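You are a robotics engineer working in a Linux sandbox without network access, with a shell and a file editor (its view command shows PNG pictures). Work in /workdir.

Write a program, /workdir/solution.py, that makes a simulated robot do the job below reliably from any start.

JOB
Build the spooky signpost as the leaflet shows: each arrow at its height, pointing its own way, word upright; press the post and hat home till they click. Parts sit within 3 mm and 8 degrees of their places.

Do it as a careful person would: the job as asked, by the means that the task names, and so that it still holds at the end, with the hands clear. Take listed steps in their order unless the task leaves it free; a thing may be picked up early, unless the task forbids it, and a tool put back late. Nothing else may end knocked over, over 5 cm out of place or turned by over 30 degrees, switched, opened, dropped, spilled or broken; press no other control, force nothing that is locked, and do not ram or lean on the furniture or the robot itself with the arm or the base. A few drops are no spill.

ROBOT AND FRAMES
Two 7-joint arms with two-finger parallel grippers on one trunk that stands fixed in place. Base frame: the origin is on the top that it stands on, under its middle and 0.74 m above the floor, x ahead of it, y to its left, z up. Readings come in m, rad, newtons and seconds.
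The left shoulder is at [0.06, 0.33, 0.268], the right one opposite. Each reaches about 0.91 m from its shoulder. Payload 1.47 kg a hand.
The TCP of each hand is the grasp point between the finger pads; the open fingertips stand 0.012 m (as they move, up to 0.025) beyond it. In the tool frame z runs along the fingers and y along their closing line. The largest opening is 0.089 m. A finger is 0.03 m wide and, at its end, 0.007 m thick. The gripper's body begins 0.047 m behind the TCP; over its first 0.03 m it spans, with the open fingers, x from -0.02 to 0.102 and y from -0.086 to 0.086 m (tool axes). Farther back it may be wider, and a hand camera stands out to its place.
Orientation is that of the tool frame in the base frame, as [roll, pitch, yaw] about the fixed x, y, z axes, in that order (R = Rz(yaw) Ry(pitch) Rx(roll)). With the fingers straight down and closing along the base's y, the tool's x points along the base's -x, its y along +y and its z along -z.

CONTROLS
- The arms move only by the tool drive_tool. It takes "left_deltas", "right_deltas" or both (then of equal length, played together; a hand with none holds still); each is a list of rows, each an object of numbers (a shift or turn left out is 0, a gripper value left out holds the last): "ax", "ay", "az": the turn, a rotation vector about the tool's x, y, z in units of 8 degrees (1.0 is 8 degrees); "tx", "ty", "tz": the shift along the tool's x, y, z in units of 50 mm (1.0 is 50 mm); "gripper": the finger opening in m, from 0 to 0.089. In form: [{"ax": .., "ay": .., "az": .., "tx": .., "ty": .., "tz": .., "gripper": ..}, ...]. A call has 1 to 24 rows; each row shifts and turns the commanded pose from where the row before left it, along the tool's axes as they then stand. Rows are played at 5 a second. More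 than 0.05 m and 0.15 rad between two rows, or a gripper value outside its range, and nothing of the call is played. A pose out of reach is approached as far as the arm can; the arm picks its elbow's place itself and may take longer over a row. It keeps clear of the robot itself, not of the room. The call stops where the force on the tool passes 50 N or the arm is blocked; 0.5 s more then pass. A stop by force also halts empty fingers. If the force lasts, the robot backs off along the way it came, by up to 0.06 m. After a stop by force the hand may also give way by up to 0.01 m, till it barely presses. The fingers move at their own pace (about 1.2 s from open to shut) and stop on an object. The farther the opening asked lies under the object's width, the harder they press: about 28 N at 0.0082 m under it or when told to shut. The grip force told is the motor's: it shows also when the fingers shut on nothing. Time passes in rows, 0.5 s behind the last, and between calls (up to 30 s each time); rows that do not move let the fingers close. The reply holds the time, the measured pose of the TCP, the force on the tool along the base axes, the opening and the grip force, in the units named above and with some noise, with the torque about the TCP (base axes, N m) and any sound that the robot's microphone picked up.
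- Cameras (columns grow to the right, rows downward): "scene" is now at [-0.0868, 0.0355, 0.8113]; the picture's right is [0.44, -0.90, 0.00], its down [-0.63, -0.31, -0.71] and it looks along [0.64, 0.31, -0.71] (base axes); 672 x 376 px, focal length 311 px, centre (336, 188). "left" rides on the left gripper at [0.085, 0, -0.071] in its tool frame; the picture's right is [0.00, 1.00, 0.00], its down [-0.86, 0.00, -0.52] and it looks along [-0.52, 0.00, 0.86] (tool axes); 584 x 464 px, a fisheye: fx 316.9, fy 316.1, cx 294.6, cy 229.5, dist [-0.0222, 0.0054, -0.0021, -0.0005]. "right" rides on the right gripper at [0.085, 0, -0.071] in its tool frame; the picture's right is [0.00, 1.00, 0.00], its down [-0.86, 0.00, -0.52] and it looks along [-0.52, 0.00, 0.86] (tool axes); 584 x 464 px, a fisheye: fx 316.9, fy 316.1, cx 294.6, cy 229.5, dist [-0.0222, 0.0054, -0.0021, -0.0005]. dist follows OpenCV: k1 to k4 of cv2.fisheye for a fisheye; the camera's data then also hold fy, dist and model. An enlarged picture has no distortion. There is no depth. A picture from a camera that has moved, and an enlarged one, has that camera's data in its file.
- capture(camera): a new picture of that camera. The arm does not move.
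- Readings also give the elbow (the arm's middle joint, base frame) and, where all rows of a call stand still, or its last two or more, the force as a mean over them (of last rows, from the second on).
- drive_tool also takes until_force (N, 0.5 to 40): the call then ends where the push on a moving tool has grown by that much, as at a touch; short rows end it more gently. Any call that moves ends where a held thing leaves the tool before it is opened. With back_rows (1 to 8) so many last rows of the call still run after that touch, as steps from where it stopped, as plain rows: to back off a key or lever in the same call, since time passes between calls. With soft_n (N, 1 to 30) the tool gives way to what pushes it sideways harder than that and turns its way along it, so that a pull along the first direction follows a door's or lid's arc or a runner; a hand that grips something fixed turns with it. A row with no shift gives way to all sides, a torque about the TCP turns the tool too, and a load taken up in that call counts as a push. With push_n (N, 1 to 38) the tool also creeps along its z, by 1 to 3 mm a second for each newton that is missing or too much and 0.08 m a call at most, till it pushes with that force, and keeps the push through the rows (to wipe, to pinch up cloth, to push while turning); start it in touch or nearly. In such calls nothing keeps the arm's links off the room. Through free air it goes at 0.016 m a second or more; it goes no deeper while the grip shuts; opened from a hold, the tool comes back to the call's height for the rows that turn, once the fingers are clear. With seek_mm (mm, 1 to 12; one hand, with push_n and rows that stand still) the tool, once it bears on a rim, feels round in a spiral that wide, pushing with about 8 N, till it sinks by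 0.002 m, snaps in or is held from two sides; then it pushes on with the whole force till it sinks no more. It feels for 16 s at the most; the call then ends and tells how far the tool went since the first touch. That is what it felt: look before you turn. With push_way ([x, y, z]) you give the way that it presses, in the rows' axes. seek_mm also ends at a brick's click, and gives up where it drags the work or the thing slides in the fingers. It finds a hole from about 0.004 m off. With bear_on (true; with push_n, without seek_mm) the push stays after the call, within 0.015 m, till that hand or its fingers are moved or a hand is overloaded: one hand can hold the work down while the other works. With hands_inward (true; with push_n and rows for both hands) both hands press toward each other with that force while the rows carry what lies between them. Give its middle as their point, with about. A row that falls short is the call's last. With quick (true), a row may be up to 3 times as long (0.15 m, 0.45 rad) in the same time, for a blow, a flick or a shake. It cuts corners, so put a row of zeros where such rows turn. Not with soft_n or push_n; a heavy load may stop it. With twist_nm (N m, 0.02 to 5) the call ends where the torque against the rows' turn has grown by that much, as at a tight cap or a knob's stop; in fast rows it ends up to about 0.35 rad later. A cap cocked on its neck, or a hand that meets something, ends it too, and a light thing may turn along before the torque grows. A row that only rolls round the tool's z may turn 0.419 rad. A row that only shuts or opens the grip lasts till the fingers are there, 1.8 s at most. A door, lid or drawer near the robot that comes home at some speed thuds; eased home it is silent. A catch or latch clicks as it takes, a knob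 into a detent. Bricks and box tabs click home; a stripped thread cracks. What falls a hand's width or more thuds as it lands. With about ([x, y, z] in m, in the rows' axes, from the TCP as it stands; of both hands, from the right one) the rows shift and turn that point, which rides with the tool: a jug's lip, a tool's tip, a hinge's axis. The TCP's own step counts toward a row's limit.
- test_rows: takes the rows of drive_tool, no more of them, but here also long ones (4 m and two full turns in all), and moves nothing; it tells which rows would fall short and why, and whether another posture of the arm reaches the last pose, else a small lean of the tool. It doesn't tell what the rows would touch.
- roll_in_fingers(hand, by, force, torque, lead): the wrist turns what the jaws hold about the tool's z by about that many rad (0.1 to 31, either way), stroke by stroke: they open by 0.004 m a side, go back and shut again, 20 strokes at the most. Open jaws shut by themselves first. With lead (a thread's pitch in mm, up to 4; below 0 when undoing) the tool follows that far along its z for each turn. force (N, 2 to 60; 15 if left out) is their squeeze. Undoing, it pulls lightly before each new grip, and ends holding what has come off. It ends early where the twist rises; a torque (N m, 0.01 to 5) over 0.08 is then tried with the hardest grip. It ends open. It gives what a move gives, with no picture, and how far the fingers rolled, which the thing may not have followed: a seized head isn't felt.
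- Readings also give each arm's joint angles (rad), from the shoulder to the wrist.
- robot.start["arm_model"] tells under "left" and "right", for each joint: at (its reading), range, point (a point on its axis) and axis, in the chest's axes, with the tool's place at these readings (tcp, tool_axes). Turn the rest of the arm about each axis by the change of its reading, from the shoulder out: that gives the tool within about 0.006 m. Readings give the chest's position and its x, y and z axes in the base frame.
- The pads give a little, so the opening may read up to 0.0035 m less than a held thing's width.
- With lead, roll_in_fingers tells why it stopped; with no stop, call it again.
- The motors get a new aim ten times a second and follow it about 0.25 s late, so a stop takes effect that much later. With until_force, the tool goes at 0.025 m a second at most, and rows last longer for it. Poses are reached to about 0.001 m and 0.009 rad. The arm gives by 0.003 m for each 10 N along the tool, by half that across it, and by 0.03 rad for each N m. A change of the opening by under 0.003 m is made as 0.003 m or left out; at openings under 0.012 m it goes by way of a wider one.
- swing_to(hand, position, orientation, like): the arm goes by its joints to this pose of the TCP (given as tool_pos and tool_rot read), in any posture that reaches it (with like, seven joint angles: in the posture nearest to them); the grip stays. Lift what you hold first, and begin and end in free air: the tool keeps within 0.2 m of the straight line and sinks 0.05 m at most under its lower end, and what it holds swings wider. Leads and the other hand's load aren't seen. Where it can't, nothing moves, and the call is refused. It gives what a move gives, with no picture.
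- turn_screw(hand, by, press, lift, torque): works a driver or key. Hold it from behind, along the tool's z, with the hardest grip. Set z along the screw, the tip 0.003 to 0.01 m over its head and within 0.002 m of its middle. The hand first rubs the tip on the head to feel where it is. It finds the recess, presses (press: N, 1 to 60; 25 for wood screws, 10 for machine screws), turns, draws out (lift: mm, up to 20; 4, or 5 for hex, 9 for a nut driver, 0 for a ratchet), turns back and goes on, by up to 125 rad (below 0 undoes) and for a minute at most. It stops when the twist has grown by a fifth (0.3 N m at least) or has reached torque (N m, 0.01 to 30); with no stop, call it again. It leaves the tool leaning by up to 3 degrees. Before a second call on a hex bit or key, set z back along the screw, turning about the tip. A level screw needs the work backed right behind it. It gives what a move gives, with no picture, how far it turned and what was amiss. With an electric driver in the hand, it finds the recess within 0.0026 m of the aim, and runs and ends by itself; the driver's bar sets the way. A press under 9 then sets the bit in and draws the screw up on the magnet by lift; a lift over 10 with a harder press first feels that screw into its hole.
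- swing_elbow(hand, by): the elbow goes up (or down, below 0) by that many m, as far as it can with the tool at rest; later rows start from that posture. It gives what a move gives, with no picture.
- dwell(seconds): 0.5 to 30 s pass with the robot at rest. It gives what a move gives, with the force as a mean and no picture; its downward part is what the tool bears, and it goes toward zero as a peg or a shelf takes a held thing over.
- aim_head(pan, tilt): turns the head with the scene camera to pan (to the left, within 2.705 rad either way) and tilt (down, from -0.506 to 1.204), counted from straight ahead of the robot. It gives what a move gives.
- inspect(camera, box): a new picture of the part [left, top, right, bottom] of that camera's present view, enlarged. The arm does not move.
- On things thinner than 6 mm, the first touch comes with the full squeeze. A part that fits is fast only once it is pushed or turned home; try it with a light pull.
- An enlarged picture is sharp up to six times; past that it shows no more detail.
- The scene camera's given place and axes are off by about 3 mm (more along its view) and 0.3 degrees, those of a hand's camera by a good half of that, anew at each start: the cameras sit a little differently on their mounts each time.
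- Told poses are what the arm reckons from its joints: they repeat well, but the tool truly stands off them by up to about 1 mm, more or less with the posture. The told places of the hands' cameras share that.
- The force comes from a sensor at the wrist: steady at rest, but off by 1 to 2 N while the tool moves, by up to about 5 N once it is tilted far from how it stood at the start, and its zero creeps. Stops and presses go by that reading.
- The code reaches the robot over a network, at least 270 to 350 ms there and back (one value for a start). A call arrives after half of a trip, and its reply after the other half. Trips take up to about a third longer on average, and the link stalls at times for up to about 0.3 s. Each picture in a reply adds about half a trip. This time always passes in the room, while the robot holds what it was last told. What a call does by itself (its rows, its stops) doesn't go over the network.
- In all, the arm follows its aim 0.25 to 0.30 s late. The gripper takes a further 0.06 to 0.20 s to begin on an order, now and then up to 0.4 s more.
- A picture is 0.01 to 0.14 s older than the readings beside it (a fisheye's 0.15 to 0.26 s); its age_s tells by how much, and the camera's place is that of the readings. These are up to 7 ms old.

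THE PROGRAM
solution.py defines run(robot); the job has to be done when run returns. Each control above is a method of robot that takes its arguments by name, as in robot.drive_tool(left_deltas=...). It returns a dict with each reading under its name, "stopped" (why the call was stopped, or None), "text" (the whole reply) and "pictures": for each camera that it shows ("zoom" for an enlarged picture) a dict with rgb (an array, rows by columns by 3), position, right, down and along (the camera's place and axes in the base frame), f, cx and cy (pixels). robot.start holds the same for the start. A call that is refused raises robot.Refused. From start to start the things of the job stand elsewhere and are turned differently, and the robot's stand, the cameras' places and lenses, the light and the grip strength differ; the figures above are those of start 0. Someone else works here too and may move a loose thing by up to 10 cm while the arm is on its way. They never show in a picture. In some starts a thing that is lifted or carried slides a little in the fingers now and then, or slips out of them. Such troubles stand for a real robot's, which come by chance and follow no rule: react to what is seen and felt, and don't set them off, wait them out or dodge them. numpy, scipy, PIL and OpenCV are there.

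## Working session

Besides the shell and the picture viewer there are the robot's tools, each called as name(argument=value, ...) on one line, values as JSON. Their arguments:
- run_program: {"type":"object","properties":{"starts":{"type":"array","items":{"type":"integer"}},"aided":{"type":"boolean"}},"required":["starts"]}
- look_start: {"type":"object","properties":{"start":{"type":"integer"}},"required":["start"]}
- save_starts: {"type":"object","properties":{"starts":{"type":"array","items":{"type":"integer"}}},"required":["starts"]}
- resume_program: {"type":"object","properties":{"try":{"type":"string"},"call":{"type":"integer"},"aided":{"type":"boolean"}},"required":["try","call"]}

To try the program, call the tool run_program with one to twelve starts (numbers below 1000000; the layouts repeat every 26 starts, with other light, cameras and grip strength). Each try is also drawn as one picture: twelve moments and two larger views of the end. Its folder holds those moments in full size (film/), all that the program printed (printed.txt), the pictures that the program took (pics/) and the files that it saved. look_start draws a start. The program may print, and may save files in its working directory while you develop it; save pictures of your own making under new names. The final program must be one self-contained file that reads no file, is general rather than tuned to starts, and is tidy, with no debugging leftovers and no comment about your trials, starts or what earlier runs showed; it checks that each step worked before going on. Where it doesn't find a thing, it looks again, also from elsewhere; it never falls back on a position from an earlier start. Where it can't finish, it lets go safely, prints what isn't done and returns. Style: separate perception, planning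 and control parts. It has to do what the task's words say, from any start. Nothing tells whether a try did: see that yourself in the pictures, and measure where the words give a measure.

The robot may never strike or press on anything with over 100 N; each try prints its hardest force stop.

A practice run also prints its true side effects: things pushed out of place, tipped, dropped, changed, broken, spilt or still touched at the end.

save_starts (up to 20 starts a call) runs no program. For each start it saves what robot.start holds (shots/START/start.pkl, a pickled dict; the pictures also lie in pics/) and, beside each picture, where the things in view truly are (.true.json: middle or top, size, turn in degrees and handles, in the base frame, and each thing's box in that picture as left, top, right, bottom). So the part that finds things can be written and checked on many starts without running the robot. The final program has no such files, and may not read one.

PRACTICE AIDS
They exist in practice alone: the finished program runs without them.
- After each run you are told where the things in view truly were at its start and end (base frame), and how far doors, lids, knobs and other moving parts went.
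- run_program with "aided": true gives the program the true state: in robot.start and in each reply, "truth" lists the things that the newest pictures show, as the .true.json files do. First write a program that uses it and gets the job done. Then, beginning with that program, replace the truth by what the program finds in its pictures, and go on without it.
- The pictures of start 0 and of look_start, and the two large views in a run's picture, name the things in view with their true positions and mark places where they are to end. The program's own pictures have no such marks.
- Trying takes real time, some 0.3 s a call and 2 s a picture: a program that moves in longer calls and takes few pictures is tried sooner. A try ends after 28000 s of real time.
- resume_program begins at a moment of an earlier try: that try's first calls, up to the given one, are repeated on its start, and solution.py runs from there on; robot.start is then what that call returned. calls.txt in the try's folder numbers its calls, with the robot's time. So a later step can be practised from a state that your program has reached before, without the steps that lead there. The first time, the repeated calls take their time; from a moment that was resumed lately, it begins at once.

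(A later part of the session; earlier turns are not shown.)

```bash
cd /workdir && cat build.sh && wc -l src/*.py && cat src/10_head.py src/20_kit.py
```

```text
#!/bin/bash
cd /workdir; cat src/*.py > sol.py; cp sol.py solution.py
if [ -n "$1" ]; then cat "$@" >> solution.py; fi
  199 src/10_head.py
  244 src/20_kit.py
  233 src/30_camera.py
  277 src/40_survey.py
  231 src/50_space.py
  255 src/60_grips.py
  187 src/70_control.py
  359 src/80_job.py
 1985 total
"""Builds the spooky signpost with the left arm.

Parts of this file:
  geometry     poses and shapes
  the kit      the parts' dimensions and the leaflet's steps
  perception   finds parts in the hand camera's pictures and fits their shapes to the edges
  planning     reach, clearances, grips and paths
  control      moves, guarded moves and the gripper
  the job      fetches, fits and checks one part after the other

Poses are 4 x 4 matrices in the base frame and lengths are metres, but shapes are written in millimetres.
"""
import contextlib
import functools
import itertools
import math
import re
from dataclasses import dataclass

import cv2
import numpy as np
from scipy.spatial import cKDTree
from scipy.spatial.transform import Rotation

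MM = 0.001
DEG = math.pi / 180
X, Y, Z = np.eye(3)


# ======================================================================================== geometry

def pose(position=(0, 0, 0), turn=(0, 0, 0)):
    """The pose with this position and this rotation vector."""
    result = np.eye(4)
    result[:3, :3] = Rotation.from_rotvec(turn).as_matrix()
    result[:3, 3] = position
    return result


def frame(position, x_axis, z_axis):
    """The pose with this z axis and with its x axis as near as may be to the given one."""
    z_axis = unit(z_axis)
    y_axis = unit(np.cross(z_axis, x_axis))
    result = np.eye(4)
    result[:3] = np.column_stack([np.cross(y_axis, z_axis), y_axis, z_axis, position])
    return result


def unit(vectors):
    vectors = np.asarray(vectors, float)
    return vectors / (np.linalg.norm(vectors, axis=-1, keepdims=True) + 1e-12)


def inverse(a):
    result = np.eye(4)
    result[:3, :3] = a[:3, :3].T
    result[:3, 3] = -a[:3, :3].T @ a[:3, 3]
    return result


def apply(a, points):
    return np.asarray(points) @ a[:3, :3].T + a[:3, 3]


def shifted(a, shift):
    result = a.copy()
    result[:3, 3] += shift
    return result


def turned(a, turn, pivot):
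    """The pose turned by a rotation vector about a point, both given in the outer frame."""
    return pose(pivot, turn) @ shifted(a, -np.asarray(pivot))


def level(a, height):
    """The pose set upright at a height."""
    return frame((*a[:2, 3], height), a[:3, 0], Z)


def turn_between(a, b):
    """The rotation vector, in the axes of a, that leads from a to b."""
    return Rotation.from_matrix(a[:3, :3].T @ b[:3, :3]).as_rotvec()


def halfway(a, b):
    return shifted(a @ pose(turn=turn_between(a, b) / 2), (b - a)[:3, 3] / 2)


def swing(a, b):
    """The shortest rotation vector that takes direction a to direction b."""
    return unit(np.cross(a, b)) * angle(a, b)


def angle(a, b):
    return math.acos(np.clip(unit(a) @ unit(b), -1, 1))


def distance(a, b):
    return float(np.linalg.norm(a[:3, 3] - b[:3, 3]))


def dot(a, b):
    return np.sum(a * b, -1)


def wrap(turn):
    return (turn + math.pi) % (2 * math.pi) - math.pi


def boxy(*sections, at=(0, 0)):
    """A skin through rectangles, each given as (half length, half width, height)."""
    corners = ((1, 1), (-1, 1), (-1, -1), (1, -1))
    return np.array([[(at[0] + i * a, at[1] + j * b, z) for i, j in corners] for a, b, z in sections], float)


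def square(*profile, at=(0, 0)):
    """A skin through squares, each given as (half side, height)."""
    return boxy(*[(half, half, z) for half, z in profile], at=at)


def rounded(*profile, at=(0, 0), sides=32, grooves=0.0):
    """A skin through circles, each given as (radius, height), with eight grooves so deep a share of the radius."""
    turns = np.arange(sides) * 2 * math.pi / sides
    circle = np.column_stack([np.cos(turns), np.sin(turns)]) * (1 - grooves * (1 - np.abs(np.sin(4 * turns))))[:, None]
    return np.array([np.column_stack([at + radius * circle, np.full(sides, z)]) for radius, z in profile])


def plate(corners, half_thickness):
    """The skin of an upright plate with these (x, z) corners, listed clockwise."""
    corners = np.array(corners, float)
    middle = np.tile(corners.mean(0), (len(corners), 1))
    layers = ((middle, -1), (corners, -1), (corners, 1), (middle, 1))
    return np.array([[(x, side * half_thickness, z) for x, z in layer] for layer, side in layers])


class Shape:
    """A solid made of skins, with points along its edges (for vision) and on its faces (for clearances).

    A skin runs from the bottom outward, upward and inward; where it ends as it began, it is a ring.
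    rough tells by how much the real thing may differ from the skins.
    """

    def __init__(self, *skins, edge_step=0.8, face_step=2.5, rough=0.3, round_=False):
        self.rough, self.round = rough * MM, round_
        quads, normals, rows = [], [], []
        for skin in skins:
            ahead = np.roll(skin, -1, 1)
            quad = np.stack([skin[:-1], ahead[:-1], ahead[1:], skin[1:]], 2)
            normal = unit(np.cross(quad[:, :, 2] - quad[:, :, 0], quad[:, :, 3] - quad[:, :, 1]))
            quads.append(quad.reshape(-1, 4, 3))
            normals.append(normal.reshape(-1, 3))
            joined = [(other.min((0, 1)) - 0.1, other.max((0, 1)) + 0.1) for other in skins if other is not skin]
            rows += [row for row in self._edges(skin, normal, edge_step)
                     if not any(np.all((low < row[0] / MM) & (row[0] / MM < high)) for low, high in joined)]
        self.quads, self.normals = np.concatenate(quads) * MM, np.concatenate(normals)
        self.edge_points, self.edge_ways, self.left_normals, self.right_normals = np.array(rows).transpose(1, 0, 2)
        self.creased = np.sum(self.left_normals * self.right_normals, 1) < math.cos(50 * DEG)
        self.cloud = self._cover(face_step * MM)
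        self.low, self.high = self.cloud.min(0), self.cloud.max(0)
        self.middle = (self.low + self.high) / 2
        self.long = np.max(self.high - self.low) > 0.08

    @staticmethod
    def _edges(skin, normal, step):
        """Rows of (point, direction, the normals of the two faces) along a skin's edges."""
        for i, j in np.ndindex(normal.shape[:2]):
            edges = [(skin[i + 1, j], normal[i, j - 1])]
            if i > 0 or np.allclose(skin[0], skin[-1]):
                edges.append((skin[i, (j + 1) % skin.shape[1]], normal[i - 1, j]))
            for end, beside in edges:
                if normal[i, j] @ beside < 0.9999:
                    way = end - skin[i, j]
                    count = max(1, round(np.linalg.norm(way) / step))
                    for k in range(count):
                        yield (skin[i, j] + way * (k + 0.5) / count) * MM, unit(way), normal[i, j], beside

    def _cover(self, step):
        points = []
        for a, b, c, d in self.quads:
            across = np.linspace(0, 1, 2 + int(max(np.linalg.norm(b - a), np.linalg.norm(c - d)) / step))
            along = np.linspace(0, 1, 2 + int(np.linalg.norm(d - a) / step))
            s, t = (grid.reshape(-1, 1) for grid in np.meshgrid(across, along))
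            points.append((a + (b - a) * s) * (1 - t) + (d + (c - d) * s) * t)
        points = np.concatenate(points)
        _, kept = np.unique(np.round(points / (step / 2)), axis=0, return_index=True)
        return points[kept]


class Group(Shape):
    """Several (shape, pose) things as one shape in the base frame; middle is the point that matters most."""

    def __init__(self, things, middle):
        self.rough, self.round, self.middle = 0.6 * MM, False, middle
        for name in ('quads', 'edge_points', 'cloud'):
            setattr(self, name, np.concatenate([apply(place, getattr(shape, name)) for shape, place in things]))
        for name in ('normals', 'edge_ways', 'left_normals', 'right_normals'):
            setattr(self, name, np.concatenate([getattr(shape, name) @ place[:3, :3].T for shape, place in things]))
        self.creased = np.concatenate([shape.creased for shape, _ in things])


# ========================================================================================= the kit

# The room's frame lies on the table under the left shoulder, with x along the table and y toward the wall.
SHOULDER = np.array([0.06, 0.33, 0.268])
ROOM, TABLE_FRONT, WALL = pose(SHOULDER * (1, 1, 0), Z * 45 * DEG), -0.54, 0.255
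TABLE = Shape(boxy(*[(size, size * (WALL - TABLE_FRONT) / 2, 0) for size in (1000, 0)], at=(0, (WALL + TABLE_FRONT) / 2 / MM)),
              edge_step=1000, face_step=1000)

# The board's frame lies on the table under the base's place on the mat, with y toward the leaflet.
MAT_TOP, BASE_TOP = 6 * MM, 28 * MM
MAT_LOW, MAT_HIGH = np.array([-230, -200]) * MM, np.array([230, 320]) * MM
HOLDER = pose(np.array([-120, 75, 6]) * MM)
FITTINGS = (np.concatenate([boxy((0, 0, 7), (210, 1.5, 7), at=(0, 124)), boxy((210, 1.5, 271), (0, 0, 271), at=(0, 263))]),
            square((12.5, 6), (12.5, 22), (6.4, 22), (6.4, 6), at=(-120, 75)))

BOARD_FITTINGS = Shape(*FITTINGS, edge_step=50, face_step=6)
BOARD = Shape(boxy((0, 0, 0), (230, 260, 0), (230, 260, 6), (0, 0, 6), at=(0, 60)), *FITTINGS,
              edge_step=4, face_step=50, rough=2)
PEG_SKIN = rounded((3, 21.8), (3, 28.1), (2, 28.8), (0, 28.8), at=(38, -24), sides=16)
PEG = Shape(PEG_SKIN)
BASE = Shape(boxy((0, 0, 0), (66, 49, 0), (66, 49, 21.8), (6.3, 6.3, 21.8), (6.3, 6.3, 8), (0, 0, 8)), PEG_SKIN, face_step=5)
POST = Shape(square((0, 0), (6, 0), (6, 50), (11, 50), (11, 57.7), (6, 57.7), (6, 173), (3.5, 178), (0, 178)))
ARROW = Shape(square((6.4, 0), (11.85, 0), (11.85, 20), (6.4, 20), (6.4, 0)),
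              plate([(11.85, 0), (11.85, 20), (67.8, 20), (79.7, 10.2), (79.7, 9.8), (67.8, 0)], 2.4))
RING = Shape(rounded((9.55, 0), (12.9, 0), (13.5, 0.45), (13.5, 9.55), (12.9, 10), (9.55, 10), (8.95, 9.55),
                     (8.95, 0.45), (9.55, 0)), round_=True)
HAT = Shape(rounded((0, 12), (8.75, 12), (8.75, 0), (23, 0), (23, 1.35), (12.95, 1.35), (12.95, 12.8), (1, 52), (0, 52)),
            rough=0.4, round_=True)
PUMPKIN = Shape(rounded((0, 8), (3.4, 8), (3.4, 0), (10.2, 0), (12.4, 2.5), (13.65, 6), (13.9, 10), (12.95, 14),
                        (10.7, 17.5), (6.1, 20.1), (2.6, 19.7), (2, 22.5), (2.1, 24.7), (0, 24.7),
                        sides=48, grooves=0.055), rough=0.6)


@dataclass
class Pinch:
    """Where a part can be gripped, in millimetres: the middle and half sizes of what the pads touch."""
    middle: tuple
    half_size: tuple
    axis: np.ndarray
    width: float
    cost: float = 0.0


@dataclass(eq=False)
class Kind:
    """How a part is handled.

    symmetry    how many turns about its axis leave it the same
    rests       the turns in which it can lie on a level top, upright first
    layovers    (turn, cost) in which it may be put down to be taken anew; a small tilt rights itself
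    """
    shape: Shape
    symmetry: int
    pinches: list
    rests: list
    layovers: list

    @property
    def spins(self):
        return tipped(*np.arange(self.symmetry) * 360 / self.symmetry, axis=Z)

    def headings(self, rest):
        """Turns about the vertical that between them cover the looks of a way of resting."""
        return np.arange(0, 360 / self.symmetry if rest[2, 2] > 0.99 else 360, 15) * DEG


def tipped(*degrees, axis=Y):
    return [pose(turn=axis * amount * DEG) for amount in degrees]


def near_upright(*degrees):
    return [(turn, amount / 8) for amount in (0, *degrees) for turn in tipped(*{amount, -amount})]


BASES = Kind(BASE, 1, [], tipped(0), [])
POSTS = Kind(POST, 4, [Pinch((0, 0, z), (6, 0, 12), Y, 12, cost) for z, cost in ((160, 0), (125, 1), (85, 2))],
             tipped(0, 92.3, 84.3), [(turn, 0) for turn in tipped(90, -90)])
ARROWS = Kind(ARROW, 1,
              [Pinch((0, 0, 10), (11, 0, 9), Y, 23.7), Pinch((0, 0, 10), (11, 11, 0), Z, 20, 1),
               *(Pinch((x, 0, 10), (10, 0, 9), Y, 4.8, cost) for x, cost in ((34, 0.8), (46, 0.9), (58, 1.1))),
               *(Pinch((x, 0, 10), (10, 2, 0), Z, 20, 1.5) for x in (34, 52))],
              tipped(0, -90) + [pose(turn=Y * 7.9 * DEG) @ side for side in tipped(90, axis=X)],
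              near_upright() + [(pose(turn=-Y * 90 * DEG), 6)])
RINGS = Kind(RING, 24, [Pinch((0, 0, 5), (0, 0, 4.5), Y, 27)], tipped(0, 90), near_upright(20, 40))
HATS = Kind(HAT, 24, [Pinch((0, 0, 8), (0, 0, 4.5), Y, 25.9)], tipped(0, 113), near_upright(15, 30, 45))
PUMPKINS = Kind(PUMPKIN, 8, [Pinch((0, 0, 9), (5, 0, 3), Y, 26.7)], tipped(0, 85, 150), near_upright(15, 30, 55, 85))


@dataclass
class Word:
    """What both faces of an arrow say, its size in millimetres and whether it is darker than the arrow."""
    text: str
    width: float
    height: float
    dark: bool


@dataclass(eq=False)
class Part:
    """A part of the kit.

    seat        where it is to end, in the frame of the base
    entry       how far above its seat it first meets what it goes on or into
    pose        where it was last seen
    """
    name: str
    kind: Kind
    colour: str
    seat: np.ndarray
    entry: float
    clicks: bool = False
    word: Word = None
    pose: np.ndarray = None
    done: bool = False

    @property
    def shape(self):
        return self.kind.shape

    @property
    def on_post(self):
        return self.seat[2, 3] > BASE_TOP

    def misfit(self, goal):
        """How far the part is from a pose, and by what angle."""
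        turn = angle(self.pose[:3, 2], goal[:3, 2])
        if self.kind.symmetry == 1:
            turn = np.linalg.norm(turn_between(self.pose, goal))
        return distance(self.pose, goal), turn


POST_FOOT, POST_TOP = 8 * MM, 186 * MM


def leaflet_steps():
    """The parts in the leaflet's order. The base's x runs to the right of its name, its y away from it."""
    def on_post(name, kind, colour, height, pointing=0, **more):
        return Part(name, kind, colour, pose(Z * height * MM, Z * pointing * DEG), POST_TOP - height * MM, **more)

    return [Part('post', POSTS, 'brown', pose(Z * POST_FOOT), 14 * MM, clicks=True),
            Part('pumpkin', PUMPKINS, 'white', pose(np.array([38, -24, 22]) * MM), 7 * MM),
            on_post('green arrow', ARROWS, 'green', 66, pointing=180, word=Word('BOG', 36, 11.5, dark=False)),
            on_post('first ring', RINGS, 'tan', 86),
            on_post('purple arrow', ARROWS, 'purple', 96, pointing=-90, word=Word('CAVE', 44, 11.5, dark=False)),
            on_post('second ring', RINGS, 'tan', 116),
            on_post('orange arrow', ARROWS, 'orange', 126, pointing=0, word=Word('BROOMS', 47, 8, dark=True)),
            on_post('third ring', RINGS, 'tan', 146),
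            on_post('yellow arrow', ARROWS, 'yellow', 156, pointing=90, word=Word('MOON', 46.5, 10.5, dark=True)),
            on_post('hat', HATS, 'black', 177, clicks=True)]


class Scene:
    """What is known of the things on the table, of the part that is held and of the grip on it."""

    def __init__(self):
        self.board = self.base = self.held = self.grip = None
        self.parts = leaflet_steps()
        self.post, self.pumpkin = self.parts[:2]

    def things(self, without=None):
        """(shape, pose) of everything whose place is known."""
        known = [(BOARD_FITTINGS, self.board), (BASE, self.base)] + [(p.shape, p.pose) for p in self.parts if p is not without]
        return [(shape, place) for shape, place in known if place is not None]

    def others(self):
        """The same without the signpost."""
        return [(BOARD_FITTINGS, self.board)] + [(p.shape, p.pose) for p in self.parts if not p.done and p.pose is not None]

    def load(self, tool):
        """(shape, pose) of what the hand holds, if anything, with the tool at a pose."""
        return [] if self.held is None else [(self.held.shape, tool @ inverse(self.grip.tool))]

    def goal(self, part):
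        """Where the part is to end; what goes onto the post follows the post."""
        if part.on_post:
            return self.post.pose @ shifted(part.seat, -Z * POST_FOOT)
        return self.base @ part.seat

    def lift(self, part):
        """How far a part has to go straight up to come free of the holder or of the way to its seat."""
        sockets = ((self.board @ HOLDER, 16 * MM), (self.goal(part), part.entry))
        return 10 * MM + max([0] + [socket[2, 3] + depth - part.pose[2, 3] for socket, depth in sockets
                                    if np.linalg.norm((part.pose - socket)[:2, 3]) < 8 * MM])

    def signpost(self):
        """(shape, pose) of the base and of what has been fitted."""
        return [(BASE, self.base)] + [(part.shape, part.pose) for part in self.parts if part.done]

    def move_signpost(self, motion):
        self.base = motion @ self.base
        for part in self.parts:
            if part.done:
                part.pose = motion @ part.pose

    def ground(self, points, border=0.0):
        """The height of the table, the mat or the base under these points."""
        height = np.zeros(np.shape(points)[:-1])
        for place, low, high, top in ((self.board, MAT_LOW, MAT_HIGH, MAT_TOP),
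                                      (self.base, BASE.low[:2], BASE.high[:2], BASE_TOP)):
            if place is not None:
                local = apply(inverse(place), points)[..., :2]
                height[np.all((local > low - border) & (local < high + border), -1)] = top
        return height

    def resting(self, shape, turn, spot):
        """The pose of a shape that lies turned like this, with its middle over a spot."""
        place = shifted(turn, np.r_[spot[:2], 0] - apply(turn, shape.middle))
        points = apply(place, shape.cloud)
        ground = self.ground(points, border=-2 * MM)
        if np.mean(ground == BASE_TOP) < 0.05:
            ground = np.minimum(ground, MAT_TOP)
        return shifted(place, Z * np.max(ground - points[:, 2]))

    def leanings(self, shape, place):
        """Poses in which a shape may lean over an edge or on another thing instead of lying like this."""
        middle, steepest = apply(place, shape.middle), 27 if np.max(shape.high - shape.low) < 0.1 else 12
        return [self.resting(shape, turned(place, heading[:3, 0] * steepest * share * DEG, middle), middle)
                for heading in tipped(*range(0, 360, 45), axis=Z) for share in (0.3, 0.65, 1)]


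def fingertip(opening):
    """How far the fingertips stand beyond the TCP."""
    return -30.3 * MM + math.sqrt((55 * MM) ** 2 - (opening / 2 - 8.5 * MM) ** 2)


WIDE_OPEN = 0.089
BOXES_IN_VIEW = 11


@functools.lru_cache(maxsize=64)
def hand_boxes(opening):
    """The hand as boxes (low corner, high corner) in the tool frame; the camera sees the first BOXES_IN_VIEW."""
    y, tip = opening / 2 / MM, fingertip(opening) / MM
    finger = [((-16, y, tip - 40), (16, y + 7.5, tip - 2.5)),
              ((-13.5, y, tip - 3), (13.5, y + 7.5, tip)),
              ((-9, y + 7, tip - 45), (9, y + 14, tip - 9)),
              ((-14, y + 2, -52), (14, y + 18, tip - 40)),
              ((-9, y + 14, -82), (9, 56 + 0.72 * y, tip - 46))]
    mirrored = [((x0, -y1, z0), (x1, -y0, z1)) for (x0, y0, z0), (x1, y1, z1) in finger]
    body = [((-25, -53, -85), (30, 53, -48)), ((-33, -52, -148), (37, 52, -85)), ((-56, -17, -123), (-30, 17, -84)),
            ((72, -15, -106), (109, 15, -66)), ((36, -6, -130), (80, 6, -90)), ((-39, -39, -180), (39, 54, -148))]
    return np.array(finger + mirrored + body) * MM
```

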